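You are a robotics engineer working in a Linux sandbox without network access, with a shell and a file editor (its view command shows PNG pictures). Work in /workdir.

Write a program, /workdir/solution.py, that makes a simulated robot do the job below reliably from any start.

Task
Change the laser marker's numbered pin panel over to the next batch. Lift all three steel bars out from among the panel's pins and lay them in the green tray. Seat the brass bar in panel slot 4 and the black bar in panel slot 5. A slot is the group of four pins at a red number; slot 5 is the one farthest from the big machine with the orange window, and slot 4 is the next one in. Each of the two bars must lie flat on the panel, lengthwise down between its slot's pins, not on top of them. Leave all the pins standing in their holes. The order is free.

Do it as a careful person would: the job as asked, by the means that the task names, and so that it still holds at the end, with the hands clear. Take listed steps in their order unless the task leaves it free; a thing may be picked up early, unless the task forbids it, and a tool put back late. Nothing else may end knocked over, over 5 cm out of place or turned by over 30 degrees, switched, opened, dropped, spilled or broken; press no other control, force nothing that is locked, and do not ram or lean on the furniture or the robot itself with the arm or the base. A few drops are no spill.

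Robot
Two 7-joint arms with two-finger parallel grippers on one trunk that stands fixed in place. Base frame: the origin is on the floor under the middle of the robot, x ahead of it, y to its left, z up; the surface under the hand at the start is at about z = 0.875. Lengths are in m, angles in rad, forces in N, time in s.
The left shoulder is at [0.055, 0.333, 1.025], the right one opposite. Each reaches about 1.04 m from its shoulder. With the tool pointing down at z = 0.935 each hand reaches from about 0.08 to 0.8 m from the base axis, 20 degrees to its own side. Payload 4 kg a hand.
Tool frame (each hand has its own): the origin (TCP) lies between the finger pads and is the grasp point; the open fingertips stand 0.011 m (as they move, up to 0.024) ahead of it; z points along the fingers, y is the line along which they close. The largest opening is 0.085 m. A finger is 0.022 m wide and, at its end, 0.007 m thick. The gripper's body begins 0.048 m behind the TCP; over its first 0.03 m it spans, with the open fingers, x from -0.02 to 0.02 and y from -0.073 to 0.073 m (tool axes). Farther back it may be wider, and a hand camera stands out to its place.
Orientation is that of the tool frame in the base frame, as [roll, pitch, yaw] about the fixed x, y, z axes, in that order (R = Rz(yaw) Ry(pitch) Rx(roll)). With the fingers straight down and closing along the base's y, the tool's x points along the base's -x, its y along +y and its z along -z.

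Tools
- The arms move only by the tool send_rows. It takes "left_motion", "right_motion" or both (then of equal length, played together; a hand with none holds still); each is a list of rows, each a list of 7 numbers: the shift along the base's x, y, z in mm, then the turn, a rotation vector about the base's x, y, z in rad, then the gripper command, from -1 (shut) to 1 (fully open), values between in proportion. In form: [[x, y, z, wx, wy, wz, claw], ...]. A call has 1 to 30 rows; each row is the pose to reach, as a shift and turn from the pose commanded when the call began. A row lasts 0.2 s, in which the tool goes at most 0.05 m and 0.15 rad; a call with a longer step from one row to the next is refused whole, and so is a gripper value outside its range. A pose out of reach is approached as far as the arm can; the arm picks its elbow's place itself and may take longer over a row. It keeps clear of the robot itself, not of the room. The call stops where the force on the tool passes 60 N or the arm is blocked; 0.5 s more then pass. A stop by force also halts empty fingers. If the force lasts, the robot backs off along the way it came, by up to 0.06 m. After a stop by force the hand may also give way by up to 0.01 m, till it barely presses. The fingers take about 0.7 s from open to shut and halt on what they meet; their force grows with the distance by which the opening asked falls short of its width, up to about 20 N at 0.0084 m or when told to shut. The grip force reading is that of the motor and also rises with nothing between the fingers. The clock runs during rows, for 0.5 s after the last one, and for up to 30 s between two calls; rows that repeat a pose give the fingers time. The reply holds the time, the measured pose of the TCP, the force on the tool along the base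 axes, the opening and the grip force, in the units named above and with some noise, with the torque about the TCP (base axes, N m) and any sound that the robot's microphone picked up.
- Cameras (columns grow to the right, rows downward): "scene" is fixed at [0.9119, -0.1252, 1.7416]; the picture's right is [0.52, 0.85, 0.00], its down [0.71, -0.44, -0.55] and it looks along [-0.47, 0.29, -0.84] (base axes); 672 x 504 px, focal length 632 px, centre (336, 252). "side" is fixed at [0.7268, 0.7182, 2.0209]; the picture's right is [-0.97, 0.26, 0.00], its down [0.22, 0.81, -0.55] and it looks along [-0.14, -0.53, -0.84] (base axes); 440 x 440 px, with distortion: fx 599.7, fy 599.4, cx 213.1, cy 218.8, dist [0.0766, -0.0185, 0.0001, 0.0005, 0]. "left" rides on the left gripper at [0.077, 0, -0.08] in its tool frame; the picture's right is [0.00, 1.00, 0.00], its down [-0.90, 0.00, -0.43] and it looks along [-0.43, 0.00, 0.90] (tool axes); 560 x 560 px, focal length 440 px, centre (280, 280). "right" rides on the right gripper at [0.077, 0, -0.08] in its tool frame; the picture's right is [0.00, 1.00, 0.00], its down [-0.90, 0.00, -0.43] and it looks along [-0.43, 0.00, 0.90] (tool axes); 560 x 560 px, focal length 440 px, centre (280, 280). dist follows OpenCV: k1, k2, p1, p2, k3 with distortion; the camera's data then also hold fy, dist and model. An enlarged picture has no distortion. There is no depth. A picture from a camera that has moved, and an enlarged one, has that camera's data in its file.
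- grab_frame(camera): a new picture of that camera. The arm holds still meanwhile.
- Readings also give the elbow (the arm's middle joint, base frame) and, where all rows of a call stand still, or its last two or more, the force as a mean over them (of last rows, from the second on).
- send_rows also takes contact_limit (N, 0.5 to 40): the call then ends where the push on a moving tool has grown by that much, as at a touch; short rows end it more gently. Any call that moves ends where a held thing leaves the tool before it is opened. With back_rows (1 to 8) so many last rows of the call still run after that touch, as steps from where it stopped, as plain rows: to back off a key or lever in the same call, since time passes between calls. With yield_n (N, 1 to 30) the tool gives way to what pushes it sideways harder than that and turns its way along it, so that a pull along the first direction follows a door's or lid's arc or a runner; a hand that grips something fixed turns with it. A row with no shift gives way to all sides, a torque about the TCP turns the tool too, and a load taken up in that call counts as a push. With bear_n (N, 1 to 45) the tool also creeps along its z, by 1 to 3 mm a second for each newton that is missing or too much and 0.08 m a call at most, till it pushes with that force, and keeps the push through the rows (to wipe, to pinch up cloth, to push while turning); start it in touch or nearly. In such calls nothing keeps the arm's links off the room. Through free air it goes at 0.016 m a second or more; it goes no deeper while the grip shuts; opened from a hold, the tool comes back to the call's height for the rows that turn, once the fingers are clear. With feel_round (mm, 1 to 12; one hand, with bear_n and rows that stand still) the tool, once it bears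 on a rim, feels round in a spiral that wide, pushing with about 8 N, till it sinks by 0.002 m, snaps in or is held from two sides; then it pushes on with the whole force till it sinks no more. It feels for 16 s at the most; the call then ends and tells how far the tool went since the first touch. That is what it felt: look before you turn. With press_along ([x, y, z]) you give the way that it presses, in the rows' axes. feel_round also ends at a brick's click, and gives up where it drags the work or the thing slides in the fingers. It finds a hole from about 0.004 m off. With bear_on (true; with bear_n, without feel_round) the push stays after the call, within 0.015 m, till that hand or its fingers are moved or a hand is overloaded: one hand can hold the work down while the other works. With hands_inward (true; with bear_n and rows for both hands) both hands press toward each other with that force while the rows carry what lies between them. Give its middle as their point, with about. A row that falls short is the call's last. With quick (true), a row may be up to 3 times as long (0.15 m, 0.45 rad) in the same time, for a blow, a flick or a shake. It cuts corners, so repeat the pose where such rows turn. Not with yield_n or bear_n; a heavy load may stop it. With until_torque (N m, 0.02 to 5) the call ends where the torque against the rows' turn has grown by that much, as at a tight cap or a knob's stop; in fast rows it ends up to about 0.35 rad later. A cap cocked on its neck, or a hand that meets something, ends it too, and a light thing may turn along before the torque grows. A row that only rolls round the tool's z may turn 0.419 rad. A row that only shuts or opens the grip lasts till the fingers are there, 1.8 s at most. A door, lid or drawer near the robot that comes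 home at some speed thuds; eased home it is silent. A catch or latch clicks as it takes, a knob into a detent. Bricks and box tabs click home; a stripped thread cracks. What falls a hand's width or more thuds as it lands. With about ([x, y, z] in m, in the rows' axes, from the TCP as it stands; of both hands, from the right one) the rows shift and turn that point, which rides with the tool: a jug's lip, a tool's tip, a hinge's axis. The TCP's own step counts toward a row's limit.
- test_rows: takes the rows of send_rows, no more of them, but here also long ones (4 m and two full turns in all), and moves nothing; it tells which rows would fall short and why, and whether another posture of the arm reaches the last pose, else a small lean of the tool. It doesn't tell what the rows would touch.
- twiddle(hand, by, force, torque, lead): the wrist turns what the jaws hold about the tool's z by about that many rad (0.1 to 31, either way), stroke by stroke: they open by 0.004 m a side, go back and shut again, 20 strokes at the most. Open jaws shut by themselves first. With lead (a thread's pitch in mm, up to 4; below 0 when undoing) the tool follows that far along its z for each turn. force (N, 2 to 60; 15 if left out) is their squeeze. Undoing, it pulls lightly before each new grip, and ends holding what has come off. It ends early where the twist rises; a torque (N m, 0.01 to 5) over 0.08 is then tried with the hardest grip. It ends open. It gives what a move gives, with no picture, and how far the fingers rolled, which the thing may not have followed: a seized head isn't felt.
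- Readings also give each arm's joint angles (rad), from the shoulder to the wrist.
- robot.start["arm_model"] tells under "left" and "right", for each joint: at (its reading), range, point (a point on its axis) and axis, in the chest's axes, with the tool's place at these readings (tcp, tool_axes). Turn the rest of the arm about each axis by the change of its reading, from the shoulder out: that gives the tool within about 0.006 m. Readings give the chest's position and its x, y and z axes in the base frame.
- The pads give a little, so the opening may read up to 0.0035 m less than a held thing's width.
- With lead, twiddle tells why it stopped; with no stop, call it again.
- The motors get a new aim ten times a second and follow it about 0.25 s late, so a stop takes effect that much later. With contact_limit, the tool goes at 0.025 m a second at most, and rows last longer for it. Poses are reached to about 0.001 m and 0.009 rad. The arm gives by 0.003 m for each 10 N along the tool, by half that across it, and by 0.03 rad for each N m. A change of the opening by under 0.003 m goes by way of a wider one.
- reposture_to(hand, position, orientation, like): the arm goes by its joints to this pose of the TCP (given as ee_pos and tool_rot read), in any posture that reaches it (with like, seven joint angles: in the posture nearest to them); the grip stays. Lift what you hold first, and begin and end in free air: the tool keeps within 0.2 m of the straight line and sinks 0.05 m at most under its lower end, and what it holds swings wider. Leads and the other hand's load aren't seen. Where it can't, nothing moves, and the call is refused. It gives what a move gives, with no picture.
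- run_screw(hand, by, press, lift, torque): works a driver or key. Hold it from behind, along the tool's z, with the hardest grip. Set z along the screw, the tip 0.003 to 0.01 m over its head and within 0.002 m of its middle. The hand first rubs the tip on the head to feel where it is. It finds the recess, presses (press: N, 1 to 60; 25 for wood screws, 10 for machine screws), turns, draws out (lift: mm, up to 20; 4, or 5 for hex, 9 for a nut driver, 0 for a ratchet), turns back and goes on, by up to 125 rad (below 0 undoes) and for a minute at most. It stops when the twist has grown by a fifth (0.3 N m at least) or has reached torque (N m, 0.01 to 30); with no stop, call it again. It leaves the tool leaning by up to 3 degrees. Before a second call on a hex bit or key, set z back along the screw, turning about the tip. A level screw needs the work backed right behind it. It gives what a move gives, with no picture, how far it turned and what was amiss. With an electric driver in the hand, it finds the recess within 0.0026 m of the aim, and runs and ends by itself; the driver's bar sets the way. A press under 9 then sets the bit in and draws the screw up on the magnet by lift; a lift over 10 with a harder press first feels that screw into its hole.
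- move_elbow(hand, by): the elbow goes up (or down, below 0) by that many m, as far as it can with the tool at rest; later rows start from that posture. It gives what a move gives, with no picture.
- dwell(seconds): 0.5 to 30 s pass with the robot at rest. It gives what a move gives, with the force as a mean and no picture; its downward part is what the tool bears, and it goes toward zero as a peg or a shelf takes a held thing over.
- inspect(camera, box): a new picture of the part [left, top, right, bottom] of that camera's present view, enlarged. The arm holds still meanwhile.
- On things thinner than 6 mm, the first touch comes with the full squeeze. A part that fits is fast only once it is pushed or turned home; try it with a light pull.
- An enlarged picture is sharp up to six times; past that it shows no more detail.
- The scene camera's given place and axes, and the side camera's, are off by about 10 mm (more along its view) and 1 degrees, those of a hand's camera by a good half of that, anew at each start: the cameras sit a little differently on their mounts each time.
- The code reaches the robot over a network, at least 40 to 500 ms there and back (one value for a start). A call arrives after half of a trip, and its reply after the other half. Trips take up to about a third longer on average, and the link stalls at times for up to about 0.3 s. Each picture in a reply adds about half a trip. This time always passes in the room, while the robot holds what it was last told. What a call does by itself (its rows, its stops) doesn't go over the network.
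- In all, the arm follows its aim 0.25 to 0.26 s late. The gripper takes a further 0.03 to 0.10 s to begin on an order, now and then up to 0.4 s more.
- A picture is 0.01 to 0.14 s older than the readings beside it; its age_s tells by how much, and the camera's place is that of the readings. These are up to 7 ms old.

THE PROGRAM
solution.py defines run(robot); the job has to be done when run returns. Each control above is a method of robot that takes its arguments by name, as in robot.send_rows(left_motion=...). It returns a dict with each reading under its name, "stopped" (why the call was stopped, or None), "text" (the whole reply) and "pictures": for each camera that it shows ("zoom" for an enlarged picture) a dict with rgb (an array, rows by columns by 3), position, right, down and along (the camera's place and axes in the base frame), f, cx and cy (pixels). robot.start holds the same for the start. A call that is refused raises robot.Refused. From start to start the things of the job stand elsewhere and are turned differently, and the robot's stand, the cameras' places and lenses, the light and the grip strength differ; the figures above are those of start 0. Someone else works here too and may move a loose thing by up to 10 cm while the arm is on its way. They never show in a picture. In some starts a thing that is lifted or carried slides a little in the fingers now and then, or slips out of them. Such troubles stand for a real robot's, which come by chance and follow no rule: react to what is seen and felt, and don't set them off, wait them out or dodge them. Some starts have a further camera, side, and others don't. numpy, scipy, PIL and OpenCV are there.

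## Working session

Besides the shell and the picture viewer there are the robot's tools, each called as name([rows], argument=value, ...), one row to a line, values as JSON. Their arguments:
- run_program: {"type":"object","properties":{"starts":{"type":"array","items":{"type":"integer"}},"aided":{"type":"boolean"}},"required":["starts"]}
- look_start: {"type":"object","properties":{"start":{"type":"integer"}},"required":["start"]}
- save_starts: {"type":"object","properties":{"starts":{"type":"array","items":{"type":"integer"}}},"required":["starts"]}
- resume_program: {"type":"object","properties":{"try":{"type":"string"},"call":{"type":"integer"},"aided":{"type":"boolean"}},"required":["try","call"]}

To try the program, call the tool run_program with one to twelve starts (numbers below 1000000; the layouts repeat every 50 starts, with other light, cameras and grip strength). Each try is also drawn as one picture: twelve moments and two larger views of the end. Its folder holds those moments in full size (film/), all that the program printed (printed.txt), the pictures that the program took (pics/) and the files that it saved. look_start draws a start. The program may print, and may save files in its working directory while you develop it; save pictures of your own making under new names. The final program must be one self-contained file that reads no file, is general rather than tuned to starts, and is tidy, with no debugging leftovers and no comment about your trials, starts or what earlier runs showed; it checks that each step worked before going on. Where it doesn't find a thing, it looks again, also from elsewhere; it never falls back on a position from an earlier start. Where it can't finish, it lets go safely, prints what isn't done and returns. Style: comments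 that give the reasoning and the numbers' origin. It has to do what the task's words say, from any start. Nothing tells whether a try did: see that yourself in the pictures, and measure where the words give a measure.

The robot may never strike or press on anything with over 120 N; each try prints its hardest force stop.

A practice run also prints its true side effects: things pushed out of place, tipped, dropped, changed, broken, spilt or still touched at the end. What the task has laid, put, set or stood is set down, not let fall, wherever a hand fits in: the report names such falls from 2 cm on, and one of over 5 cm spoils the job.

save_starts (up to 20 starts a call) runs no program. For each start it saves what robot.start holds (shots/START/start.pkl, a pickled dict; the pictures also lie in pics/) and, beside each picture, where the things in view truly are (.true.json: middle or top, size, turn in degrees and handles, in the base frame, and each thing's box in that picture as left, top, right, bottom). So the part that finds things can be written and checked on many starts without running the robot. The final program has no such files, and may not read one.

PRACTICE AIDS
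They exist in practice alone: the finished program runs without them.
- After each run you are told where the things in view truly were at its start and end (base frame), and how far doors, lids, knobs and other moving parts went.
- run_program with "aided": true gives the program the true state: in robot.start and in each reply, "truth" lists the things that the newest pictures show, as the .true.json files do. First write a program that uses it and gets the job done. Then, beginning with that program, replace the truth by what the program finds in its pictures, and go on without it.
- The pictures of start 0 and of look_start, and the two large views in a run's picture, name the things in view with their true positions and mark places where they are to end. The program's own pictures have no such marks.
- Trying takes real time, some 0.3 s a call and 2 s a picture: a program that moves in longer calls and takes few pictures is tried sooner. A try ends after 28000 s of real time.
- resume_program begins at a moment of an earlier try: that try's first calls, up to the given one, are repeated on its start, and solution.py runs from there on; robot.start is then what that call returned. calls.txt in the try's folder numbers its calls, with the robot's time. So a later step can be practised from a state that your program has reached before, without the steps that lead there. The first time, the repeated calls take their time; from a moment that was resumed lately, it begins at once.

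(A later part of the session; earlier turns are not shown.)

```bash
cd /workdir && cat src/60_plan.py
```

```text
# ---------------------------------------------------------------- planning

class Grip(NamedTuple):
    """How the hand holds a bar."""
    turn: float         # the hand's heading against the bar's
    along: float        # from the bar's middle to the fingers
    lean: float
    width: float        # of what lies between the fingers
    opening: float      # on the way down and up

    def pose(self, frame):
        """The pose that holds a bar on this frame, the fingertips level with its underside."""
        heading = HEADINGS[0] + (frame.heading + self.turn - HEADINGS[0]) % (2 * np.pi)
        pose = Pose(frame.to_base([self.along, 0, 0]), heading, self.lean)
        # The pads touch the bar in a triangle; this is how far its middle is from their corner.
        middle = BAR_THICKNESS * (1 / np.tan(self.lean) - np.tan(self.lean)) / 3
        return pose.shifted((TIP - tip_reach(self.width)) * pose.axes[:, 2]
                            - middle * ahead(heading))

    def frame(self, pose):
        """Where the bar is that this pose holds."""
        heading = pose.heading - self.turn
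        return Frame(pose.point - self.pose(Frame([0, 0, 0], heading)).point, heading)

    def letting_go(self):
        """The same grip with the fingers just 3.5 mm off the bar on either side."""
        return self._replace(opening=self.width + 0.007)

    def boxes(self):
        """The hand with all the room that its fingers sweep, shutting on a bar's narrow side."""
        boxes = hand_boxes(self.opening)
        boxes[:4, 2] = (self.width - BAR_WIDTH + BAR_THICKNESS) / 2
        return boxes


# The best grips come first. The slots are only in reach with a lean of about 46 degrees,
# which also lets the fingers' corners in between the pins; less lean helps near the robot.
# A bar whose sides are blocked is taken by its ends.
LEANS = (46 * DEG, 50 * DEG, 25 * DEG, 12 * DEG)
GRIPS = ([Grip(turn, along, lean, BAR_WIDTH, opening)
          for along in (0, 0.008, -0.008, 0.016, -0.016, 0.024, -0.024)
          for opening in (0.028, 0.018) for lean in LEANS for turn in (0, np.pi)]
         + [Grip(turn, 0, lean, BAR_LENGTH, 0.078)
            for lean in LEANS for turn in (np.pi / 2, -np.pi / 2)])
# Round the hand. A move ends about 0.7 mm off, and a tight spot is entered by touch.
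AMPLE_ROOM, LEAST_ROOM = 0.004, 0.0015


def fixtures():
    """Points on all that stands fast, in the panel's frame."""
    pin = outline(PIN_RADIUS * np.array([-1, 1, -1, 1]), [0.003, PIN_HEIGHT], 0.004, PIN_RADIUS)
    knob = outline(KNOB_RADIUS * np.array([-1, 1, -1, 1]), [0.004, 0.016], 0.005, KNOB_RADIUS)
    panel = outline(PANEL_AREA, np.arange(0, -PANEL_HEIGHT, -0.016), 0.008, PANEL_CORNER)
    machine = [(x, MACHINE_Y, z) for x in np.arange(-0.9, 0.3, 0.03)
               for z in np.arange(-0.09, 0.4, 0.03)]
    pins = [np.unique(pin.round(5), axis=0) + place for place in PINS]
    return np.vstack([panel, *pins, knob + KNOB, machine])


def clearance(points, boxes):
    """The least distance from a set of points, or from each of a stack of sets, to boxes
    that are mirrored in y, in the same axes."""
    points = np.where([False, True, False], np.abs(points), points)[..., None, :]
    beyond = np.maximum(np.maximum(boxes[:, ::2] - points, points - boxes[:, 1::2]), 0)
    return np.sqrt((beyond ** 2).sum(axis=-1).min(axis=(-2, -1)))


def in_range(pose):
    """Whether the right arm takes a pose with ease, its wrist well ahead of the trunk."""
    return (pose.heading < HEADINGS[1] and STRETCH[0] < stretch(pose) < STRETCH[1]
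            and wrist_of(pose)[0] > 0.22)


def room_at(pose, boxes, obstacles):
    """How near the hand, given as boxes, comes to the obstacles; 0 out of range."""
    if not (in_range(pose) and in_range(pose.shifted(TRAVEL * UP))):
        return 0.0
    return clearance((obstacles - pose.tcp) @ pose.axes, boxes)


def room_for_hand(grip, frame, obstacles):
    return room_at(grip.pose(frame), grip.boxes(), obstacles)


def room_for_bar(frame, obstacles):
    return clearance(frame.to_local(obstacles), np.array([BAR_AREA + (0, 0.02)]))


def fits(grip, frame, obstacles, margin):
    return (room_for_hand(grip, frame, obstacles) > margin
            and room_for_bar(frame, obstacles) > margin)


def bar_points(frame):
    return frame.to_base(outline(BAR_AREA, [0.002, 0.008], 0.005))


class Station:
    """What is known about the station."""

    def __init__(self, panel):
        self.panel = panel
        self.table = panel.moved(-PANEL_HEIGHT * UP)
        self.fixtures = panel.to_base(fixtures())
        self.tray = None
        self.bars = []
        self.laid = []          # the frames at which bars were set down in their goals

    def slot(self, kind):
        return self.panel.moved(SLOTS[GOAL_SLOTS[kind]])

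    def on_panel(self, point):
        return point[2] > self.panel.origin[2] - 0.010

    def in_tray(self, frame, margin=0.0):
        """Whether a bar on this frame is within the tray's rim, by this margin."""
        corners = frame.to_base(box_corners(BAR_AREA + (0, 0)))
        return bool(self.tray and inside(self.tray.to_local(corners), TRAY_AREA, margin).all())

    def move_tray(self, tray):
        """Note the tray's place. If it was moved, what was laid in it has gone along."""
        old = self.tray
        if old and not old.lines_up(tray, 0.005, 4 * DEG):
            turn = wrap(tray.heading - old.heading, np.pi)
            new = Frame(tray.origin, old.heading + turn)
            self.laid = [Frame(new.to_base(old.to_local(frame.origin)), frame.heading + turn)
                         if self.in_tray(frame) else frame for frame in self.laid]
        self.tray = tray

    def is_done(self, bar):
        """Whether a bar lies where it was laid, as far as a survey's 3 mm and 5 degrees tell.
        One that fell into its goal doesn't count: it may lie askew or on edge."""
        if not any(bar.frame.lines_up(frame, 0.007, 8 * DEG) for frame in self.laid):
            return False
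        if bar.kind == "steel":
            return self.in_tray(bar.frame)
        return bar.frame.lines_up(self.slot(bar.kind), 0.006, 5 * DEG)

    def missing(self, kind):
        """How many bars of a kind are not in their goal yet."""
        return COUNTS[kind] - sum(bar.kind == kind and self.is_done(bar) for bar in self.bars)

    def pending(self):
        """The bars still to be moved, doubtful ones last. Those on the panel come first,
        to clear the slots."""
        def order(bar):
            is_doubtful, is_low = bar.rating < SURE_RATING, not self.on_panel(bar.frame.origin)
            return is_doubtful, is_low, bar.kind != "steel"

        bars = [bar for bar in self.bars if self.missing(bar.kind) and not self.is_done(bar)]
        return sorted(bars, key=order)

    def forget(self, bar):
        self.bars = [other for other in self.bars if other is not bar]
        self.laid = [frame for frame in self.laid if not frame.lines_up(bar.frame, 0.007, 8 * DEG)]

    def obstacles(self, without=None):
        points = [self.fixtures]
        if self.tray:
            for area in (TRAY_AREA, np.add(TRAY_AREA, TRAY_WALL * np.array([1, -1, 1, -1]))):
                points.append(self.tray.to_base(outline(area, [0.006, TRAY_HEIGHT], 0.005)))
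        points += [bar_points(bar.frame) for bar in self.bars if bar is not without]
        return np.vstack(points)

    def raised(self, pose):
        """The pose, lifted to where nothing of the station is in the way."""
        return pose.at(max(pose.point[2], self.panel.origin[2] + TRAVEL))

    def way(self, start, goal, grip=None):
        """The poses that lead from start to above the goal. With a grip a bar is carried,
        and like any loose part it is kept low, so that it has not far to fall."""
        high = [self.raised(start), self.raised(goal)]
        on_panel = [self.on_panel(pose.point) for pose in (start, goal)]
        if grip is None or all(on_panel):
            return high
        low = self.table.origin[2] + TRAVEL + 0.002
        ways = [[start.at(low), goal.at(low)]]
        if any(on_panel):
            # Change height with the bar's end 25 mm off the panel's edge.
            upper, lower = (start, goal) if on_panel[0] else (goal, start)
            things = self.obstacles()[len(self.fixtures):]

            def cost(step):
                """The way's length, and more where the table under the step isn't bare."""
                length = sum(level_distance(step.point, end.point) for end in (upper, lower))
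                bare = nearest(step.point[None], things)[1][0]
                over_tray = self.in_tray(grip.frame(step), -0.04)
                return length + 3 * max(0.06 - bare, 0) + 0.3 * over_tray

            steps = [grip.pose(self.table.moved([PANEL_AREA[0] - 0.060, y, 0], -grip.turn))
                     for y in np.linspace(-0.12, 0.12, 13)]
            ways = [[self.raised(upper), self.raised(step), step.at(low), lower.at(low)]
                    for step in sorted(steps, key=cost)]
            ways = [way if on_panel[0] else way[::-1] for way in ways]
        return next((way for way in ways if all(
            fits(grip, grip.frame(pose), self.fixtures, 0.008)
            for pose in path_through(way, 0.02, 0.1))), high)


class Planner:
    """Finds grips and places for one bar, with the other things as they lie now."""

    def __init__(self, station, bar):
        self.station, self.bar = station, bar
        self.obstacles = station.obstacles(without=bar)
        self.known_places = {}

    def goal_places(self, grip):
        """The frames in its goal at which this grip can set the bar down, best first."""
        grip = grip.letting_go()
        if grip not in self.known_places:
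            search = self.slot_places if self.bar.kind in GOAL_SLOTS else self.tray_places
            self.known_places[grip] = search(grip)
        return self.known_places[grip]

    def slot_places(self, grip):
        frame = self.station.slot(self.bar.kind).moved([0, 0, 0], -grip.turn)
        # The pins leave the bar only 1.2 mm a side.
        free = (grip.width == BAR_WIDTH and room_for_hand(grip, frame, self.obstacles) > 0.003
                and room_for_bar(frame, self.obstacles) > 0.0005)
        return [frame] if free else []

    def tray_places(self, grip):
        station, tray = self.station, self.station.tray
        if tray is None:
            return []

        def cost(frame):
            """Bars lie best across the tray, and the arm is neither folded nor twisted."""
            pose = grip.pose(frame)
            return (abs(wrap(frame.heading - tray.heading - np.pi / 2, np.pi)) / (30 * DEG)
                    + abs(tray.to_local(frame.origin)[1]) / 0.03
                    + max(0.42 - stretch(pose), 0) / 0.04
                    + abs(pose.heading - 60 * DEG) / (60 * DEG))

        frames = [tray.moved([x, y, TRAY_WALL + 0.001], turn)
                  for x in np.linspace(-0.06, 0.06, 9) for y in np.linspace(-0.018, 0.018, 5)
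                  for turn in np.arange(0, 360, 15) * DEG]
        # The tray's place is known to about 3 mm: keep the bar 8 mm and the hand 5 mm off.
        frames = sorted((f for f in frames if station.in_tray(f, TRAY_WALL + 0.008)), key=cost)
        free = (frame for frame in frames if fits(grip, frame, self.obstacles, 0.005))
        frames = list(itertools.islice(free, 150))
        if not frames:
            return []
        # Prefer places that leave room for the bars still to come, with 3 mm more for errors.
        # follows[j, i] says that a bar can go to place j while one lies at place i.
        bars = np.array([bar_points(frame) for frame in frames])
        follows = np.array([np.minimum(room_for_hand(grip, frame, bars), room_for_bar(frame, bars))
                            for frame in frames]) > 0.008
        room_for = follows.any(axis=0).astype(int) + (follows @ follows & follows).any(axis=0)
        to_come = station.missing("steel") - 1
        return [frames[k] for k in np.argsort(-np.minimum(room_for, to_come), kind="stable")]

    def last_grip(self):
        """The best grip that would take the bar to its goal from a free place, or None."""
        return next((grip for grip in GRIPS if self.goal_places(grip)), None)

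    def spare_places(self, grip):
        """Free places on the table, nearest first, where there is room to tip the bar over
        and to take it with its last grip. They keep a bar's length off the table's edge."""
        table, last = self.station.table, self.last_grip() or GRIPS[0]
        roomy = last._replace(opening=max(last.opening, 0.060))
        frames = [table.moved([x, y, 0.001], turn)
                  for x in np.arange(TABLE_AREA[0] + 0.07, PANEL_AREA[0] - 0.06, 0.02)
                  for y in np.arange(TABLE_AREA[2] + 0.07, TABLE_AREA[3] - 0.07, 0.02)
                  for turn in np.arange(0, 360, 45) * DEG]
        for frame in sorted(frames, key=lambda f: level_distance(f.origin, self.bar.frame.origin)
                            + 0.02 * abs(wrap(grip.pose(f).heading - table.heading))):
            if (not self.station.in_tray(frame, -0.04) and fits(grip, frame, self.obstacles, 0.008)
                    and any(fits(roomy, frame.moved([0, 0, 0], turn), self.obstacles, 0.008)
                            for turn in (0, np.pi))):
                yield frame

    def plans(self):
        """Ways to move the bar, best first, as the grip, the place and whether that is its
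        goal. Where no grip suits both ends of the way, it goes by way of a spare place."""
        room = {grip: room_for_hand(grip, self.bar.frame, self.obstacles) for grip in GRIPS}
        for least, most in ((AMPLE_ROOM, np.inf), (LEAST_ROOM, AMPLE_ROOM)):
            grips = [grip for grip in GRIPS if least < room[grip] <= most]
            for grip in grips:
                for place in self.goal_places(grip)[:2]:
                    yield grip, place, True
            for grip in grips if self.last_grip() else ():
                for place in itertools.islice(self.spare_places(grip), 2):
                    yield grip, place, False

    def drags(self):
        """Ways to draw a bar that no grip fits to where one does, shortest first: the first
        and the last pose of the shut fingertips on its top."""
        if self.last_grip() is None:
            return
        frame = self.bar.frame
        top = frame.to_base(BAR_THICKNESS * UP)
        poses = [Pose(top, heading * DEG, lean)
                 for lean in LEANS for heading in (45, 25, 65, 5, 85, -15, 105, -35, 125)]
        # A bar that has fallen onto the rim or another bar may as well slide along on them.
        on_top = inside(frame.to_local(self.obstacles), BAR_AREA, 0.001).any()
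        for in_the_way, least, distance, direction in itertools.product(
                [self.obstacles] + [self.station.fixtures] * int(on_top),
                (AMPLE_ROOM, LEAST_ROOM), (0.010, 0.018, 0.026, 0.034), range(0, 360, 30)):
            goal = frame.moved(distance * ahead(direction * DEG))
            if room_for_bar(goal, in_the_way) < 0.002:
                continue
            if not any(room_for_hand(grip, goal, self.obstacles) > least for grip in GRIPS):
                continue
            for start in poses:
                end = start.shifted(goal.origin - frame.origin)
                if all(room_at(start.towards(end, share), hand_boxes(0.0), in_the_way) > 0.001
                       for share in (0, 0.5, 1)):
                    yield start, end
                    break
```

```bash
cd /workdir && cat src/70_job.py
```

```text
# ---------------------------------------------------------------- the job

# Places for the camera in the panel's frame, with the hand's turn against the panel and its
# lean in degrees. Different turns and leans tell the camera's mount from the panel's place,
# and two far-apart views from one direction fix the panel's heading.
CALIBRATION_VIEWS = [((-0.17, -0.07, 0.21), 35, 50), ((-0.19, 0.09, 0.21), -45, 50),
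                     ((-0.09, 0.0, 0.16), 0, 15), ((-0.13, -0.10, 0.19), 0, 46),
                     ((-0.13, 0.10, 0.19), 0, 46)]
# Steel stands out best from straight above, where it mirrors no lamp. The first views cover
# the slots and the table. The further ones show a bar whole, past the fingers, however it
# lies on panel or table; the farther from the robot, the more the hand has to lean.
FIRST_VIEWS = [((0.0, -0.036, 0.21), 0, 42), ((0.0, 0.107, 0.21), 0, 42),
               ((-0.29, 0.0, 0.29), 0, 25), ((-0.44, 0.0, 0.29), 0, 25)]
FURTHER_VIEWS = [((x, y, height), 0, lean)
                 for x, height, lean in ((-0.34, 0.18, 20), (-0.25, 0.18, 20), (-0.15, 0.21, 25),
                                         (-0.09, 0.21, 28), (-0.03, 0.21, 40), (-0.43, 0.18, 20))
                 for y in (0.11, 0.0, -0.11)]


class Job:
    """The right arm does all the work: only it reaches both the steel bars and slot 5."""

    def __init__(self, robot):
        self.robot = robot
        self.arm = Arm(robot, "right")
        self.mount, self.is_calibrated = np.zeros(6), False
        self.station = None
        self.held = None            # the bar in the fingers and its grip
        self.easy_posture = None
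        self.failures = []          # the frames and poses at which no bar could be taken
        self.empty_pin_holes = 0

    # ---- getting about

    def park_left_arm(self):
        """Swing the idle hand out to the side. It stays at about the height at which the
        hands start, above the bench's things; much higher, its wrist would be overbent."""
        left, shoulder, side = Arm(self.robot, "left"), SHOULDER * [1, -1, 1], 55 * DEG
        swing = side - np.arctan2(*(left.pose.point - shoulder)[1::-1])
        left.move(Pose(shoulder + 0.32 * ahead(side) + 0.14 * UP, left.pose.heading + swing, 0.0))

    def travel(self, goal, opening=WIDEST):
        """Up, across, and after a halt down to the goal, unless that is close below. Empty
        fingers take the opening at that halt, where they have room."""
        self.arm.move(*self.station.way(self.arm.pose, goal, self.held and self.held[1]))
        if not self.held:
            self.arm.set_opening(opening)
        if goal.point[2] < self.arm.pose.point[2] - 0.013:
            self.arm.move(goal, step=0.02)

    def unwind(self):
        """The elbow wanders from move to move, till a joint is at its end. Go back to a
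        posture that is known to be good; returns False if it was within 0.4 rad of that."""
        pose, joints = self.easy_posture

        def is_wound():
            return np.abs(np.subtract(self.arm.joints, joints)).max() > 0.4

        if not is_wound():
            return False
        self.travel(pose)
        if is_wound():
            self.arm.reposture(pose, joints)
        return True

    # ---- looking

    def picture(self):
        picture = self.robot.grab_frame(camera="right")["pictures"]["right"]
        return View(picture, self.arm.opening, self.mount)

    def look(self, place, turn, lean):
        """A picture from a place, or from as near to it as the arm gets."""
        panel = self.station.panel
        pose = camera_pose(panel.to_base(place), panel.heading + turn * DEG, lean * DEG)
        with contextlib.suppress(FellShort):
            self.travel(within_reach(self.station.raised(pose)))
        return self.picture()

    def find_panel(self):
        """Look round from 0.5 m over the table, where a picture spans 0.6 m, until the whole
        panel is in view. Then close in on it."""
        for heading, distance in itertools.product((38, 55, 20, 72, 0, -25), (0.56, 0.46)):
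            place = at_height(SHOULDER + distance * ahead(heading * DEG), TABLE_Z + 0.5)
            pose = within_reach(camera_pose(place, heading * DEG, 45 * DEG))
            # Turn first: leaning while the hand faces the trunk would overbend the wrist.
            with contextlib.suppress(FellShort):
                self.arm.move(self.arm.pose._replace(heading=pose.heading), pose)
            view = self.picture()
            match = match_panel(view, TABLE_Z + PANEL_HEIGHT)
            if match:
                break
        else:
            raise Setback("the panel was not found")
        rough, sightings = match[0], [(view, *match[1:])]
        self.station = Station(rough)
        for viewpoint in CALIBRATION_VIEWS:
            view = self.look(*viewpoint)
            match = match_panel(view, rough.origin[2], rough)
            if match:
                sightings.append((view, *match[1:]))
        mount, panel, error = calibrate(sightings, rough)
        # A good fit leaves about 0.1 px.
        if len(sightings) < len(CALIBRATION_VIEWS) or error > 0.5:
            raise Setback("the pictures of the panel disagree")
        self.mount, self.is_calibrated, self.station = mount, True, Station(panel)

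    def failed_poses(self, bar):
        return [pose for frame, pose in self.failures if bar.frame.lines_up(frame, 0.008, 15 * DEG)]

    def doubted(self, bar):
        """A sighting counts for less after each failure to take a bar there. A shadow is
        then dropped after one try, and a clear bar only after four to ten."""
        return bar._replace(rating=bar.rating - 0.06 * len(self.failed_poses(bar)))

    def survey(self, extra=0):
        """Find the tray and the bars anew, from more places while any is missing. With extra,
        look from all places and keep so many more sightings of each kind."""
        station, seen, table_views, tray = self.station, [], [], None
        holes = np.zeros(len(PINS), bool)
        for count, (place, turn, lean) in enumerate(FIRST_VIEWS + FURTHER_VIEWS, 1):
            view = self.look(place, turn, lean)
            if place[0] > PANEL_AREA[0]:
                seen += map(self.doubted, find_bars(view, station.panel, PANEL_AREA))
                holes |= empty_holes(view, station.panel.to_base(PINS))
            else:
                self.easy_posture = self.easy_posture or (self.arm.pose, self.arm.joints)
                floor = station.table.moved(PLATE * UP)
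                seen += map(self.doubted, find_bars(view, floor, FREE_TABLE))
                table_views.append(view)
                tray = find_tray(table_views, station.table)
            station.bars = likeliest(seen, extra)
            sure = sum(bar.rating > SURE_RATING for bar in station.bars) + bool(self.held)
            if count >= len(FIRST_VIEWS) and tray and sure >= sum(COUNTS.values()) and not extra:
                break
        if tray:
            station.move_tray(tray)
        self.empty_pin_holes = int(holes.sum())
        # The tray's floor is higher than the plate, on which the tray may partly stand.
        station.bars = [bar._replace(frame=bar.frame.moved(0.003 * UP))
                        if station.in_tray(bar.frame) else bar for bar in station.bars]

    def tray_has_moved(self, view):
        """The test for a moved tray, with the bars left out, and 5 mm round them."""
        station = self.station
        frames = [bar.frame for bar in station.bars]
        if self.held:
            frames.append(self.held[1].frame(self.arm.pose))
        for frame in frames:
            view.hide(frame.to_base(box_corners((-0.04, 0.04, -0.011, 0.011, -0.004, 0.013))))
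        return station.tray is not None and tray_has_moved(view, station.table, station.tray)

    # ---- taking a bar

    def choose_plan(self, bar):
        """The best plan that the arm can really follow, with a grip that hasn't failed twice."""
        def has_failed(grip):
            pose = grip.pose(bar.frame)
            return 1 < sum(level_distance(pose.point, other.point) < 0.005
                           and abs(pose.heading - other.heading) < 10 * DEG
                           for other in self.failed_poses(bar))

        def can_follow(grip, place):
            start, end = grip.pose(bar.frame), grip.pose(place)
            return self.arm.can_reach(*station.way(self.arm.pose, start), start,
                                      *station.way(start, end, grip), end)

        station = self.station
        plans = (plan for plan in Planner(station, bar).plans() if not has_failed(plan[0]))
        for grip, place, is_goal in itertools.islice(plans, 30):
            if can_follow(grip, place) or self.unwind() and can_follow(grip, place):
                return grip, place, is_goal
        return None

    def pick(self, bar, grip):
        """Take the bar and draw it straight up. Returns whether it lies flat in the grip."""
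        arm = self.arm
        self.travel(grip.pose(bar.frame).shifted(HOVER * UP), grip.opening)
        self.failures.append((bar.frame, grip.pose(bar.frame)))     # until it has worked
        # Things may have been moved since they were last seen, so look once more.
        view = self.picture()
        frame = measure_bar(view, bar.frame)
        if frame is None or self.tray_has_moved(view):
            raise Setback("the bar or the tray is no longer where it was")
        # The bars are thin: only fingers that have touched the floor hold all of their height.
        pose = grip.pose(frame)
        growth = (tip_reach(grip.width) - tip_reach(grip.opening)) * np.cos(grip.lean)
        if arm.lower(pose.shifted(-growth * UP)) > 0.004:      # bars are 6 mm high, pins 9 mm
            raise Setback("a finger came down on something")
        if growth > 0.001:
            arm.move(pose.at(arm.pose.point[2] + growth))
        arm.set_opening(0.0)
        # On so narrow a bar the opening reads true to 1 mm, and tells which way up it lies.
        flat = abs(arm.opening - grip.width) < 0.002
        if not flat and abs(arm.opening - BAR_THICKNESS) > 0.002:
            arm.set_opening(grip.opening)
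            raise Setback("the fingers did not shut on the bar alone")
        self.failures = [(frame, pose) for frame, pose in self.failures
                         if level_distance(frame.origin, bar.frame.origin) > 0.008]
        self.station.forget(bar)
        self.held = bar, grip
        arm.move(arm.pose.shifted(0.015 * UP), step=0.003)
        return flat

    def draw_free(self, bar):
        """Draw a hemmed-in bar to where the fingers fit, by another way after each failure.
        Returns whether there was a way to try."""
        arm, station, tries = self.arm, self.station, len(self.failed_poses(bar))
        for start, end in itertools.islice(Planner(station, bar).drags(), tries, tries + 6):
            if arm.can_reach(*station.way(arm.pose, start), start, end):
                self.failures.append((bar.frame, start))
                self.travel(start.shifted(HOVER * UP), opening=0.0)
                arm.lower(start)
                arm.rub(end.point - start.point, TOUCH)
                arm.move(arm.pose.shifted(HOVER * UP), step=0.005)
                return True
        return False

    # ---- setting it down

    def check_grip(self):
        if self.arm.opening < BAR_THICKNESS / 2:
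            raise Setback("the bar slipped out of the fingers")

    def let_go(self):
        """Open the fingers on a bar that rests, and return it as it lies now."""
        self.check_grip()
        bar, grip = self.held
        self.arm.set_opening(grip.letting_go().opening)
        self.held = None
        bar = bar._replace(frame=grip.frame(self.arm.pose))
        self.station.bars.append(bar)
        return bar

    def set_down(self, place):
        """Lower the held bar onto a place. Returns how far above it that met something."""
        pose = self.held[1].pose(place)
        self.travel(pose.shifted(HOVER * UP))
        self.check_grip()
        if self.tray_has_moved(self.picture()):
            self.survey()
            raise Setback("the tray was no longer where it had been")
        return self.arm.lower(pose)

    def see_lying(self, goal, distance, turn):
        """Draw the fingers out and return the bar's frame, if it is seen to lie at its goal."""
        self.arm.move(self.arm.pose.shifted(HOVER * UP), step=0.005)
        frame = measure_bar(self.picture(), goal)
        if frame is None or not frame.lines_up(goal, distance, turn):
            raise Setback("the bar did not stay where it was set down")
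        return frame

    def lay_in_tray(self, place):
        # A bar that has slid in the fingers touches up to 6 mm early; a rim does so by more.
        if self.set_down(place) > 0.007:
            raise Setback("the bar came down on something in the tray")
        self.station.laid.append(self.see_lying(self.let_go().frame, 0.007, 6 * DEG))

    def set_aside(self, places):
        """Put the held bar on the table, to be gripped afresh. One that stands on its narrow
        side is pushed over near its top, upwards as well, since that edge rises as it tips."""
        arm, grip = self.arm, self.held[1]
        on_edge = arm.opening < BAR_THICKNESS + 0.002
        for place in itertools.islice(places, 12):
            pose = grip.pose(place)
            if arm.can_reach(*self.station.way(arm.pose, pose, grip), pose):
                break
        else:
            raise Setback("there is no room to set the bar down")
        self.set_down(place)
        self.let_go()
        if on_edge:
            here, sideways = arm.pose, ahead(arm.pose.heading + np.pi / 2)
            arm.move(here.shifted(0.008 * UP), here.shifted(0.008 * (UP + sideways)),
                     here.shifted(0.013 * UP + 0.017 * sideways), step=0.003)

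    def aim_at_slot(self):
        """The slot's frame and the pose that seats the held bar in it. One picture shows
        the bar and the holes before the slot, so errors of camera and arm drop out."""
        bar, grip = self.held
        panel, slot = self.station.panel, SLOTS[GOAL_SLOTS[bar.kind]]
        for back in (0.15, 0.16, 0.14):
            # From here the rows of holes lie on both sides of the held bar.
            point = panel.to_base([-back, 0.7 * slot[1], TRAVEL])
            self.travel(Pose(point, panel.heading, grip.lean))
            self.check_grip()
            view, expected = self.picture(), grip.frame(self.arm.pose)
            match = match_panel(view, panel.origin[2], panel)
            held = measure_bar(view, expected, masked=False)
            if match and held:
                goal = match[0].moved(slot, -grip.turn)
                return goal, grip.pose(goal.moved(-expected.to_local(held.origin)))
        raise Setback("the bar and its slot could not be seen together")

    def seat(self):
        """Lower the held bar between its pins. The arm strays by about as much as the pins
        allow, so it may land on one, 9 mm up; then it tries again, a little to the side."""
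        arm = self.arm
        goal, pose = self.aim_at_slot()
        sideways, correction = ahead(pose.heading + np.pi / 2), 0.0
        self.travel(pose.shifted(0.020 * UP))
        for search in (0, 0, 0, 0.0008, -0.0008, 0.0016, -0.0016):
            aim = pose.shifted((search + correction) * sideways)
            height = arm.lower(aim)
            self.check_grip()
            if 0.002 < height < 0.007:
                # It may only rub a pin: from the middle it goes on down.
                height = arm.lower(aim)
            if height < 0.007:
                break
            correction = 0.5 * (aim.point - arm.pose.point) @ sideways
            arm.move(arm.pose.shifted(0.004 * UP))
        else:
            raise Setback("the bar did not go down between the pins")
        floor = min(arm.pose.point[2], pose.point[2] + 0.001)
        self.let_go()
        frame = self.see_lying(goal, 0.004, 3 * DEG)
        # Feel its top with the shut fingertips: with one end on a pin it is 5 mm too high.
        arm.set_opening(0.0)
        if arm.lower(pose._replace(point=at_height(goal.origin, floor + BAR_THICKNESS))) > 0.003:
            raise Setback("the bar does not lie flat in its slot")
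        self.station.laid.append(frame)

    # ---- the whole

    def move_next_bar(self):
        """Bring a bar to its goal or nearer to it. Returns False if there is none to move."""
        for bar in self.station.pending():
            plan = self.choose_plan(bar)
            if plan:
                break
        else:
            return False
        grip, place, is_goal = plan
        flat = self.pick(bar, grip)
        if not flat or not is_goal:
            self.set_aside(Planner(self.station, bar).spare_places(grip) if is_goal else [place])
            self.survey()
        elif bar.kind == "steel":
            self.lay_in_tray(place)
        else:
            self.seat()
        return True

    def recover(self):
        """Put down what a setback has left in the fingers, and get the hand up and unwound."""
        if self.held and self.arm.opening < BAR_THICKNESS / 2:
            self.held = None
            self.arm.set_opening(GRIPS[0].opening)
        if self.held:
            self.set_aside(Planner(self.station, self.held[0]).spare_places(self.held[1]))
        self.arm.move(self.station.raised(self.arm.pose), step=0.01)
        if self.easy_posture:
            self.unwind()

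    def work(self):
        """Go on until a fresh survey finds all bars in their goals, or three in a row find no
        way there. A smooth job takes two rounds and five moves; the limits end a hopeless one."""
        stuck = 0
        for attempt in range(24):
            try:
                if attempt == 0:
                    self.park_left_arm()
                if self.station:
                    self.recover()
                if not self.is_calibrated:
                    self.find_panel()
                # Where nothing could be moved, a false sighting may have ousted a faint real one.
                self.survey(extra=stuck)
                if not any(map(self.station.missing, COUNTS)):
                    return
                moves = 0
                while moves < 8 and self.move_next_bar():
                    moves += 1
                has_acted = moves or any(map(self.draw_free, self.station.pending()))
                stuck = 0 if has_acted else stuck + 1
                if stuck == 3:
                    return
            except (Setback, self.robot.Refused) as setback:
                print(f"Setback: {setback}")

    def leave(self):
        """Let go of anything still held, where it rests, and lift the hand clear."""
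        if self.station is None:
            return
        try:
            if self.held and self.arm.opening > BAR_THICKNESS / 2:
                self.arm.lower(self.arm.pose.at(self.station.table.origin[2]))
                self.let_go()
            self.arm.move(self.arm.pose.at(self.station.panel.origin[2] + 0.15), step=0.02)
        except (Setback, self.robot.Refused) as setback:
            print(f"The hand could not be lifted clear: {setback}")

    def undone(self):
        if not self.is_calibrated:
            return ["the panel was not found, and nothing was moved"]
        missing = self.station.missing
        left = [f"the {kind} bar is not seated in slot {slot}"
                for kind, slot in GOAL_SLOTS.items() if missing(kind)]
        if missing("steel"):
            left.append(f"{missing('steel')} of the steel bars could not be laid in the tray")
        if self.empty_pin_holes:
            left.append(f"{self.empty_pin_holes} of the pins are out of their holes")
        return left


def run(robot):
    job = Job(robot)
    try:
        job.work()
    finally:
        job.leave()
    undone = job.undone()
    print("Not done: " + "; ".join(undone) + "." if undone else "The panel is changed over.")
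```

```bash
cd /workdir && cat src/20_camera.py src/30_panel.py src/40_things.py
```

```text
# ---------------------------------------------------------------- pictures

class View:
    """A picture from the hand camera. mount is how the camera really sits against its
    given place: a shift and a rotation vector, both in the camera's axes."""

    def __init__(self, picture, opening, mount):
        self.rgb = np.asarray(picture["rgb"], np.float32)
        self.focal = picture["f"]
        self.centre = np.array([picture["cx"], picture["cy"]]) - 0.5    # as pixel indices
        self.given_place = np.array(picture["position"], float)
        self.given_axes = np.column_stack([picture[k] for k in ("right", "down", "along")])
        self.set_mount(mount)
        self.free = np.ones(self.rgb.shape[:2], np.float32)     # 0 where something is in the way
        sin, cos = np.sin(CAMERA_LEAN), np.cos(CAMERA_LEAN)
        camera_in_tool = np.array([[0, -cos, -sin], [1, 0, 0], [0, -sin, cos]])
        for finger, side in itertools.product(hand_boxes(opening)[:4], (1, -1)):
            corners = (box_corners(finger) * [1, side, 1] - CAMERA) @ camera_in_tool
            self.hide(self.given_place + corners @ self.given_axes.T)

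    def set_mount(self, mount):
        self.place = self.given_place + self.given_axes @ mount[:3]
        self.axes = self.given_axes @ Rotation.from_rotvec(mount[3:]).as_matrix()

    def project(self, points):
        seen = (points - self.place) @ self.axes
        return seen[..., :2] / np.maximum(seen[..., 2:], 1e-3) * self.focal + self.centre

    def on_level(self, pixels, z):
        """Where the rays through these pixels meet the height z."""
        flat = (np.reshape(pixels, (-1, 2)) - self.centre) / self.focal
        rays = np.column_stack([flat, np.ones(len(flat))]) @ self.axes.T
        return self.place + rays * (z - self.place[2]) / np.minimum(rays[:, 2:], -1e-3)

    def hide(self, corners):
        """Leave out what a body with these corners covers, and 5 px round it."""
        if np.all((corners - self.place) @ self.axes[:, 2] > 0.02):
            hull = cv2.convexHull(self.project(corners).astype(np.int32))
            cv2.fillConvexPoly(self.free, hull, 0)
            cv2.polylines(self.free, [hull], True, 0, 10)

    def from_above(self, image, frame, area, scale):
        """An image of this view redrawn on a frame's level, as if seen from straight
        above: columns along x, rows along y, scale metres a pixel."""
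        size = [int(round((area[k + 1] - area[k]) / scale)) + 1 for k in (0, 2)]
        first = frame.to_base([area[0], area[2], 0]) - self.place
        seen = self.axes.T @ np.column_stack([frame.axes[:, :2] * scale, first])
        lens = np.array([[self.focal, 0, self.centre[0]], [0, self.focal, self.centre[1]],
                         [0, 0, 1]])
        return cv2.warpPerspective(image, lens @ seen, size,
                                   flags=cv2.INTER_LINEAR | cv2.WARP_INVERSE_MAP)

    def shows(self, points):
        """Which of the points are in the picture and not behind a finger."""
        column, row = np.round(self.project(points)).astype(int).T
        rows, columns = self.free.shape
        within = (column >= 4) & (column < columns - 4) & (row >= 4) & (row < rows - 4)
        return within & (self.free[row % rows, column % columns] > 0)


# ---------------------------------------------------------------- finding the panel

def dark_spots(view):
    """The centres of small round dark spots, in pixels. The panel's empty holes stay
    under 0.3 of their surroundings' brightness in any light, unlike its shiny pins."""
    grey = view.rgb.mean(axis=2)
    wider_than_a_hole = cv2.getStructuringElement(cv2.MORPH_ELLIPSE, (31, 31))
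    ground = cv2.morphologyEx(cv2.GaussianBlur(grey, (0, 0), 1), cv2.MORPH_CLOSE,
                              wider_than_a_hole)
    ratio = grey / np.maximum(ground, 1)
    count, labels, stats, _ = cv2.connectedComponentsWithStats((ratio < 0.6).astype(np.uint8))
    spots = []
    for label in range(1, count):
        # A 6 mm hole is 4 to 25 px across from 0.6 to 0.1 m, and a disc fills 0.79 of its box.
        x, y, width, height, size = stats[label]
        if not 8 <= size <= 500 or max(width, height) > 1.7 * min(width, height):
            continue
        if size < 0.6 * width * height or min(x, y) < 3:
            continue
        window = np.s_[y - 2:y + height + 2, x - 2:x + width + 2]
        if ratio[window].shape != (height + 4, width + 4) or view.free[window].min() < 1:
            continue
        # Weighting the blurred rim by its darkness gives the centre to about 0.1 px.
        blob = cv2.dilate((labels[window] == label).astype(np.uint8), np.ones((3, 3), np.uint8))
        weight = np.clip((0.8 - ratio[window]) / 0.4, 0, 1) * blob
        rows, columns = np.mgrid[window]
        spots.append([np.average(columns, weights=weight), np.average(rows, weights=weight)])
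    return np.reshape(spots, (-1, 2))


def red_discs(view):
    """The centres of red patches, in pixels. Glare pales the numbers' discs to pink, so
    redness counts from 0.12 above the picture's own colour cast."""
    red, green, _ = cv2.GaussianBlur(view.rgb, (0, 0), 1).transpose(2, 0, 1)
    redness = (red - green) / (red + 10)
    mask = (redness > np.median(redness) + 0.12).astype(np.uint8)
    contours, _ = cv2.findContours(mask, cv2.RETR_EXTERNAL, cv2.CHAIN_APPROX_NONE)
    circles = [cv2.minEnclosingCircle(c)[0] for c in contours if cv2.contourArea(c) > 100]
    return np.reshape(circles, (-1, 2))


def nearest(points, others):
    """For each point the index of the nearest of the others, and how far off that is."""
    if len(others) == 0:
        return np.zeros(len(points), int), np.full(len(points), np.inf)
    distances = np.linalg.norm(points[:, None, :2] - others[None, :, :2], axis=2)
    return distances.argmin(axis=1), distances.min(axis=1)


def match_panel(view, z, expected=None):
    """Lay the panel's pattern over the spots of a view. Returns the panel's frame, the
    holes that were seen and their pixels, or None. The pattern repeats from slot to slot,
    so without an expected frame nearly all of it has to be in view."""
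    pixels = dark_spots(view)
    spots, discs = view.on_level(pixels, z), view.on_level(red_discs(view), z)
    # Any two spots as far apart as a pair of holes may be any such pair. The tolerances
    # allow for a height that is only guessed, and stay well under the pair's 21 mm.
    pair = HOLES[1] - HOLES[0]
    best, best_score = None, 0
    for first, second in itertools.permutations(spots, 2):
        if abs(level_distance(first, second) - pair[1]) > 0.003:
            continue
        heading = np.arctan2(*(second - first)[1::-1]) - np.pi / 2
        for hole in HOLES[::2]:
            frame = Frame(first - Frame([0, 0, 0], heading).to_base(hole), heading)
            if expected is not None and (level_distance(frame.origin, expected.origin) > 0.03
                                         or abs(wrap(heading - expected.heading)) > 10 * DEG):
                continue
            score = ((nearest(frame.to_base(np.vstack([HOLES, SCREWS])), spots)[1] < 0.006).sum()
                     + 2 * (nearest(frame.to_base(NUMBERS), discs)[1] < 0.008).sum())
            if score > best_score:
                best, best_score = frame, score
    if best is None:
        return None
    # One pair gives the heading only roughly: refit it to all the holes that matched.
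    for _ in range(2):
        index, distance = nearest(best.to_base(HOLES), spots)
        seen = distance < 0.007
        if seen.sum() < 4:
            return None
        model, found = HOLES[seen], spots[index[seen]]
        as_complex = [(p - p.mean(axis=0)) @ [1, 1j, 0] for p in (model, found)]
        heading = np.angle(np.vdot(*as_complex))
        best = Frame((found - Frame([0, 0, 0], heading).to_base(model)).mean(axis=0), heading)
    # 17 holes can't be had from four slots' worth of the pattern.
    numbers = (nearest(best.to_base(NUMBERS), discs)[1] < 0.008).sum()
    if numbers < 1 or seen.sum() < (17 if expected is None else 4):
        return None
    return best, model, pixels[index[seen]]


def calibrate(sightings, panel):
    """Fit the camera's mount and the panel's frame to (view, holes, pixels) taken from
    different sides. Returns both and the median error in pixels."""
    def errors(values):
        frame = Frame(values[6:9], values[9])
        parts = []
        for view, holes, pixels in sightings:
            view.set_mount(values[:6])
            parts.append((view.project(frame.to_base(holes)) - pixels).ravel())
        # The mount is known to about 6 mm and 0.01 rad: a weak pull keeps the fit sane.
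        return np.concatenate(parts + [values[:6] / 0.02])

    first = np.r_[np.zeros(6), panel.origin, panel.heading]
    values = least_squares(errors, first, loss="soft_l1", f_scale=0.5, x_scale=0.001).x
    return values[:6], Frame(values[6:9], values[9]), np.median(np.abs(errors(values)[:-6]))


def empty_holes(view, places):
    """At which of the places a hole is seen with no pin in it. That is only told from
    within 17 degrees of straight above, since a pin's side may be as dark as a hole."""
    rays = places - view.place
    steep = np.hypot(rays[:, 0], rays[:, 1]) < -np.tan(17 * DEG) * rays[:, 2]
    grey = cv2.GaussianBlur(view.rgb.mean(axis=2), (0, 0), 2)
    column, row = np.clip(np.round(view.project(places)).astype(int), 0, len(grey) - 1).T
    white = np.percentile(grey, 80)         # the panel fills most of the picture
    return steep & view.shows(places) & (grey[row, column] < 0.2 * white)


# ---------------------------------------------------------------- finding bars and tray

# Bars in plain view rate 0.5 to 0.95. Shadows and rows of pins and holes reach 0.36 from
# afar, but stay under 0.3 from close above.
FAINT_RATING, CLOSE_RATING, SURE_RATING = 0.30, 0.35, 0.50
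FREE_TABLE = (TABLE_AREA[0], PANEL_AREA[0] + 0.005, *TABLE_AREA[2:])
TRAY_RANGE = np.add(TABLE_AREA, [-0.08, 0.08, -0.08, 0.08])     # it may overhang the table


class Bar(NamedTuple):
    kind: str           # "steel", "brass" or "black"
    frame: Frame        # under its middle, on what it lies on; x runs along the bar
    rating: float       # how clearly it was seen, up to 1


def sweep(image, rate, turns):
    """rate(image) rates each pixel as the middle of a thing that lies along the
    rows. Try it at all turns; returns each pixel's best rating and the turn for that."""
    size = np.array(image.shape[1::-1])
    best, best_turn = np.full(size[::-1], -1, np.float32), np.zeros(size[::-1])
    for turn in turns:
        warp = cv2.getRotationMatrix2D(tuple(size / 2), turn / DEG, 1)
        turned_size = (np.abs(warp[:, :2]) @ size).astype(int)
        warp[:, 2] += (turned_size - size) // 2
        rating = rate(cv2.warpAffine(image, warp, tuple(turned_size)))
        rating = cv2.warpAffine(rating, warp, tuple(size),
                                flags=cv2.INTER_LINEAR | cv2.WARP_INVERSE_MAP)
        best_turn[rating > best] = turn
        best = np.maximum(best, rating)
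    return best, best_turn


def pixel_places(image, area, scale):
    """For each pixel of a top view of the area, its place on the level."""
    rows, columns = np.indices(image.shape)
    return np.dstack([area[0] + columns * scale, area[2] + rows * scale, 0 * rows])


def peak(ratings, turns, level, area, scale):
    """The frame on the level that a sweep rated best, and its rating."""
    row, column = np.unravel_index(ratings.argmax(), ratings.shape)
    origin = level.to_base([area[0] + column * scale, area[2] + row * scale, 0])
    return Frame(origin, level.heading + turns[row, column]), float(ratings[row, column])


def edges_along_rows(image, run):
    """How clearly each place lies on an edge along the rows, from 0 to 1. The image holds
    the colours' logarithms and how free the sight is. Steel mirrors the room and may be darker
    or lighter than its ground, so only the size of a step counts."""
    smooth = cv2.blur(image, (int(run) | 1, 1))     # a run of pixels averages the grain out
    mean_of_colours = np.array([[1, 1, 1, 0]]) / 3
    along, across = (cv2.transform(cv2.Sobel(smooth, -1, *order, ksize=1) ** 2, mean_of_colours)
                     for order in ((1, 0), (0, 1)))
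    # A slope that goes on for 7 pixels is a shadow's; an edge is what stands out of that.
    soft = cv2.morphologyEx(across, cv2.MORPH_OPEN, np.ones((7, 1), np.uint8))
    sharp = (np.sqrt(across) - np.sqrt(soft)) ** 2
    # A change of 1.8 % over two pixels counts half, so that grain stays below; so does a
    # step that runs 18 degrees askew, or that is no stronger than the slope round it.
    return smooth[..., 3] * sharp / (sharp + 0.018 ** 2 + 9 * along + soft)


def sweep_for_bars(view, level, area, scale, turns, masked=True):
    """Rate the places on a level as the middle of a bar's upper face: two long edges that
    end together, and an edge across at the ends. Seen aslant, or lying on its narrow
    side, a bar shows other widths than its own; lying higher, it looks longer.
    scale should be about what a camera pixel covers."""
    def window(length, width):
        return int(round(length / scale)) | 1, int(round(width / scale)) | 1

    def mean(image, length, width):
        return cv2.blur(image, window(length, width))

    def best_within(image, length, width):
        return cv2.dilate(image, np.ones(window(length, width)[::-1], np.uint8))

    def either_side(image, distance, axis):
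        return [np.roll(image, sign * int(round(distance / scale)), axis) for sign in (1, -1)]

    def rate(image):
        # The runs are shorter than a pin's width, and a third of a bar's thickness.
        sides = edges_along_rows(image, 0.005 / scale)
        ends = edges_along_rows(cv2.transpose(image), 0.002 / scale).T
        # Each third of an edge has to show, within 1 mm of its line and best right on it.
        thirds = mean(sides, 0.022, 0)
        loose = best_within(thirds, 0, 0.002)
        thirds = 0.8 * loose + 0.2 * thirds
        edge = np.minimum(thirds, np.minimum(*either_side(thirds, 0.023, 1)))
        # An edge that goes on 15 mm beyond the ends belongs to something longer.
        edge -= sum(either_side(loose, 0.050, 1)) / 2
        ratings = []
        for widths in ([BAR_THICKNESS], [0.010, BAR_WIDTH, 0.016]):
            both = np.max([np.minimum(*either_side(edge, w / 2, 0)) for w in widths], axis=0)
            end = mean(ends, 0, widths[0] - 0.002)
            end = 0.7 * best_within(end, 0.002, 0) + 0.3 * end
            # Lying 6 or 12 mm higher, a bar looks 4 or 8 % longer from 0.16 m; that is rarer.
            end = np.max([weight * sum(either_side(end, BAR_LENGTH / 2 * size, 1)) / 2
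                          for size, weight in ((1, 1), (1.04, 0.9), (1.08, 0.7))], axis=0)
            # Narrow ends hardly show, so the long edges alone give half of the rating.
            rating = np.sqrt(np.maximum(both * (0.25 + 0.75 * end), 0))
            # Between its edges a bar is plain.
            ratings.append(rating - mean(sides, 0.060, widths[0] - 0.004) / 2)
        return np.maximum(*ratings)

    # The logarithm removes the light's strength; adding 12 keeps the grain of dark parts small.
    logs = cv2.GaussianBlur(np.log(view.rgb + 12), (0, 0), 0.6)
    free = view.free if masked else np.ones_like(view.free)
    free = np.pad(free[3:-3, 3:-3], 3)              # the picture's border is no edge
    return sweep(view.from_above(np.dstack([logs, free]), level, area, scale), rate, turns)


def measure_bar(view, expected, masked=True):
    """The frame of the bar within 8 mm and 8 degrees of an expected one, or None."""
    level = expected.moved(BAR_THICKNESS * UP)
    area, scale = (-0.055, 0.055, -0.022, 0.022), 0.00025
    ratings, turns = sweep_for_bars(view, level, area, scale, np.arange(-8, 8.1, 0.5) * DEG, masked)
    ratings[np.linalg.norm(pixel_places(ratings, area, scale), axis=2) > 0.008] = 0
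    frame, rating = peak(ratings, turns, level, area, scale)
    return frame.moved(-BAR_THICKNESS * UP) if rating > CLOSE_RATING else None


def kind_of(view, face):
    """A bar's kind by its upper face, against the white of table and panel, and whether
    that is certain. Brass shows at most 0.7 as much blue as red, unless glare bleaches it.
    Glare lifts black to 0.44 of white; steel falls to 0.46 where it mirrors nothing bright.
    The kind is None for the tray's green."""
    strip = view.from_above(view.rgb, face, (-0.03, 0.03, -0.002, 0.002), 0.001)
    colour = np.median(strip.reshape(-1, 3), axis=0)
    red, green, blue = colour / np.percentile(view.rgb.reshape(-1, 3), 80, axis=0)
    if green > 1.3 * red:
        return None, True
    if blue < 0.8 * red:
        return "brass", True
    return "black" if green < 0.45 else "steel", colour[0] < 250 and not 0.36 < green < 0.5


def find_bars(view, floor, area):
    """The bars that lie in an area of a floor."""
    level = floor.moved(BAR_THICKNESS * UP)
    scale = 1.1 * (view.place[2] - level.origin[2]) / view.focal
    # Sweep as much as is in view of the area and of 45 mm round it, where ends may lie.
    corners = np.array(list(itertools.product((0, 1), repeat=2))) * view.free.shape[::-1]
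    in_view = level.to_local(view.on_level(corners, level.origin[2]))[:, :2]
    swept = np.clip(np.add(area, [-0.045, 0.045, -0.045, 0.045]),
                    in_view.min(axis=0).repeat(2), in_view.max(axis=0).repeat(2))
    ratings, turns = sweep_for_bars(view, level, swept, scale, np.arange(0, 180, 4) * DEG)
    places = pixel_places(ratings, swept, scale)
    ratings[~inside(places, area)] = 0
    bars = []
    while ratings.max() > FAINT_RATING:
        face, rating = peak(ratings, turns, level, swept, scale)
        ratings[inside(face.to_local(level.to_base(places)), BAR_AREA, -0.004)] = 0
        # With an end behind a finger or past the picture's edge, the middle is only a guess.
        if not view.shows(face.to_base([[x, 0, 0] for x in BAR_AREA[:2]])).all():
            rating /= 2
        kind, certain = kind_of(view, face)
        if kind:
            rating = rating if certain else min(rating, SURE_RATING - 0.01)
            bars.append(Bar(kind, face.moved(-BAR_THICKNESS * UP), rating))
    return bars


def likeliest(seen, extra):
    """Each bar once, from its clearest sighting, and of each kind at most extra more than
    there are. Two bars can't lie in each other: such sightings are of the same one."""
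    def is_same(frame, other):
        along, across, _ = np.abs(other.to_local(frame.origin))
        return across < 0.010 and along < 0.050 and frame.lines_up(other, BAR_LENGTH, 20 * DEG)

    bars = []
    for bar in sorted(seen, key=lambda bar: -bar.rating):
        is_new = not any(is_same(bar.frame, other.frame) for other in bars)
        has_room = sum(other.kind == bar.kind for other in bars) < COUNTS[bar.kind] + extra
        if is_new and has_room and bar.rating > FAINT_RATING:
            bars.append(bar)
    return bars


def green_from_above(view, level, area, scale):
    """A top view that is 1 where the tray's green shows, -1 elsewhere, 0 where unseen."""
    red, green, blue = cv2.split(cv2.GaussianBlur(view.rgb, (0, 0), 1))
    # The tray's green tops its red and blue by about 0.3 of itself; the table's by 0.
    is_green = green - np.maximum(red, blue) > 0.15 * green + 3
    signed = np.where(is_green, view.free, -view.free)
    return view.from_above(signed, level, area, scale)


def find_tray(views, table):
    """The tray's frame on the table, or None. At half the tray's height its outline is
    wider than the tray by the same on all sides, so the middle comes out right."""
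    level, scale = table.moved(TRAY_HEIGHT / 2 * UP), 0.002
    green = np.sign(sum(green_from_above(view, level, TRAY_RANGE, scale) for view in views))
    # Bars that lie in the tray hide its green: close gaps of up to 20 mm.
    green[cv2.morphologyEx(green, cv2.MORPH_CLOSE, np.ones((11, 11), np.uint8)) > 0] = 1
    size = tuple(int(2 * TRAY_AREA[k] / scale) | 1 for k in (1, 3))
    ratings, turns = sweep(cv2.GaussianBlur(green, (0, 0), 2),
                           lambda image: cv2.blur(image, size), np.arange(0, 180, 1.5) * DEG)
    frame, rating = peak(ratings, turns, level, TRAY_RANGE, scale)
    # The blur leaves 0.9 for a tray in full view.
    return frame.moved(-TRAY_HEIGHT / 2 * UP) if rating > 0.7 else None


def tray_has_moved(view, table, tray):
    """Whether over 3 square cm of a view disagree with where the tray should be. The 5 to
    8 mm on either side of its outline don't count: there the rim's height misleads."""
    level, scale = table.moved(TRAY_HEIGHT / 2 * UP), 0.002
    green = green_from_above(view, level, TRAY_RANGE, scale)
    places = tray.to_local(level.to_base(pixel_places(green, TRAY_RANGE, scale)))
    wrong = ((green < -0.5) & inside(places, TRAY_AREA, 0.005)
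             | (green > 0.5) & ~inside(places, TRAY_AREA, -0.008))
    return wrong.sum() * scale ** 2 > 3e-4
```

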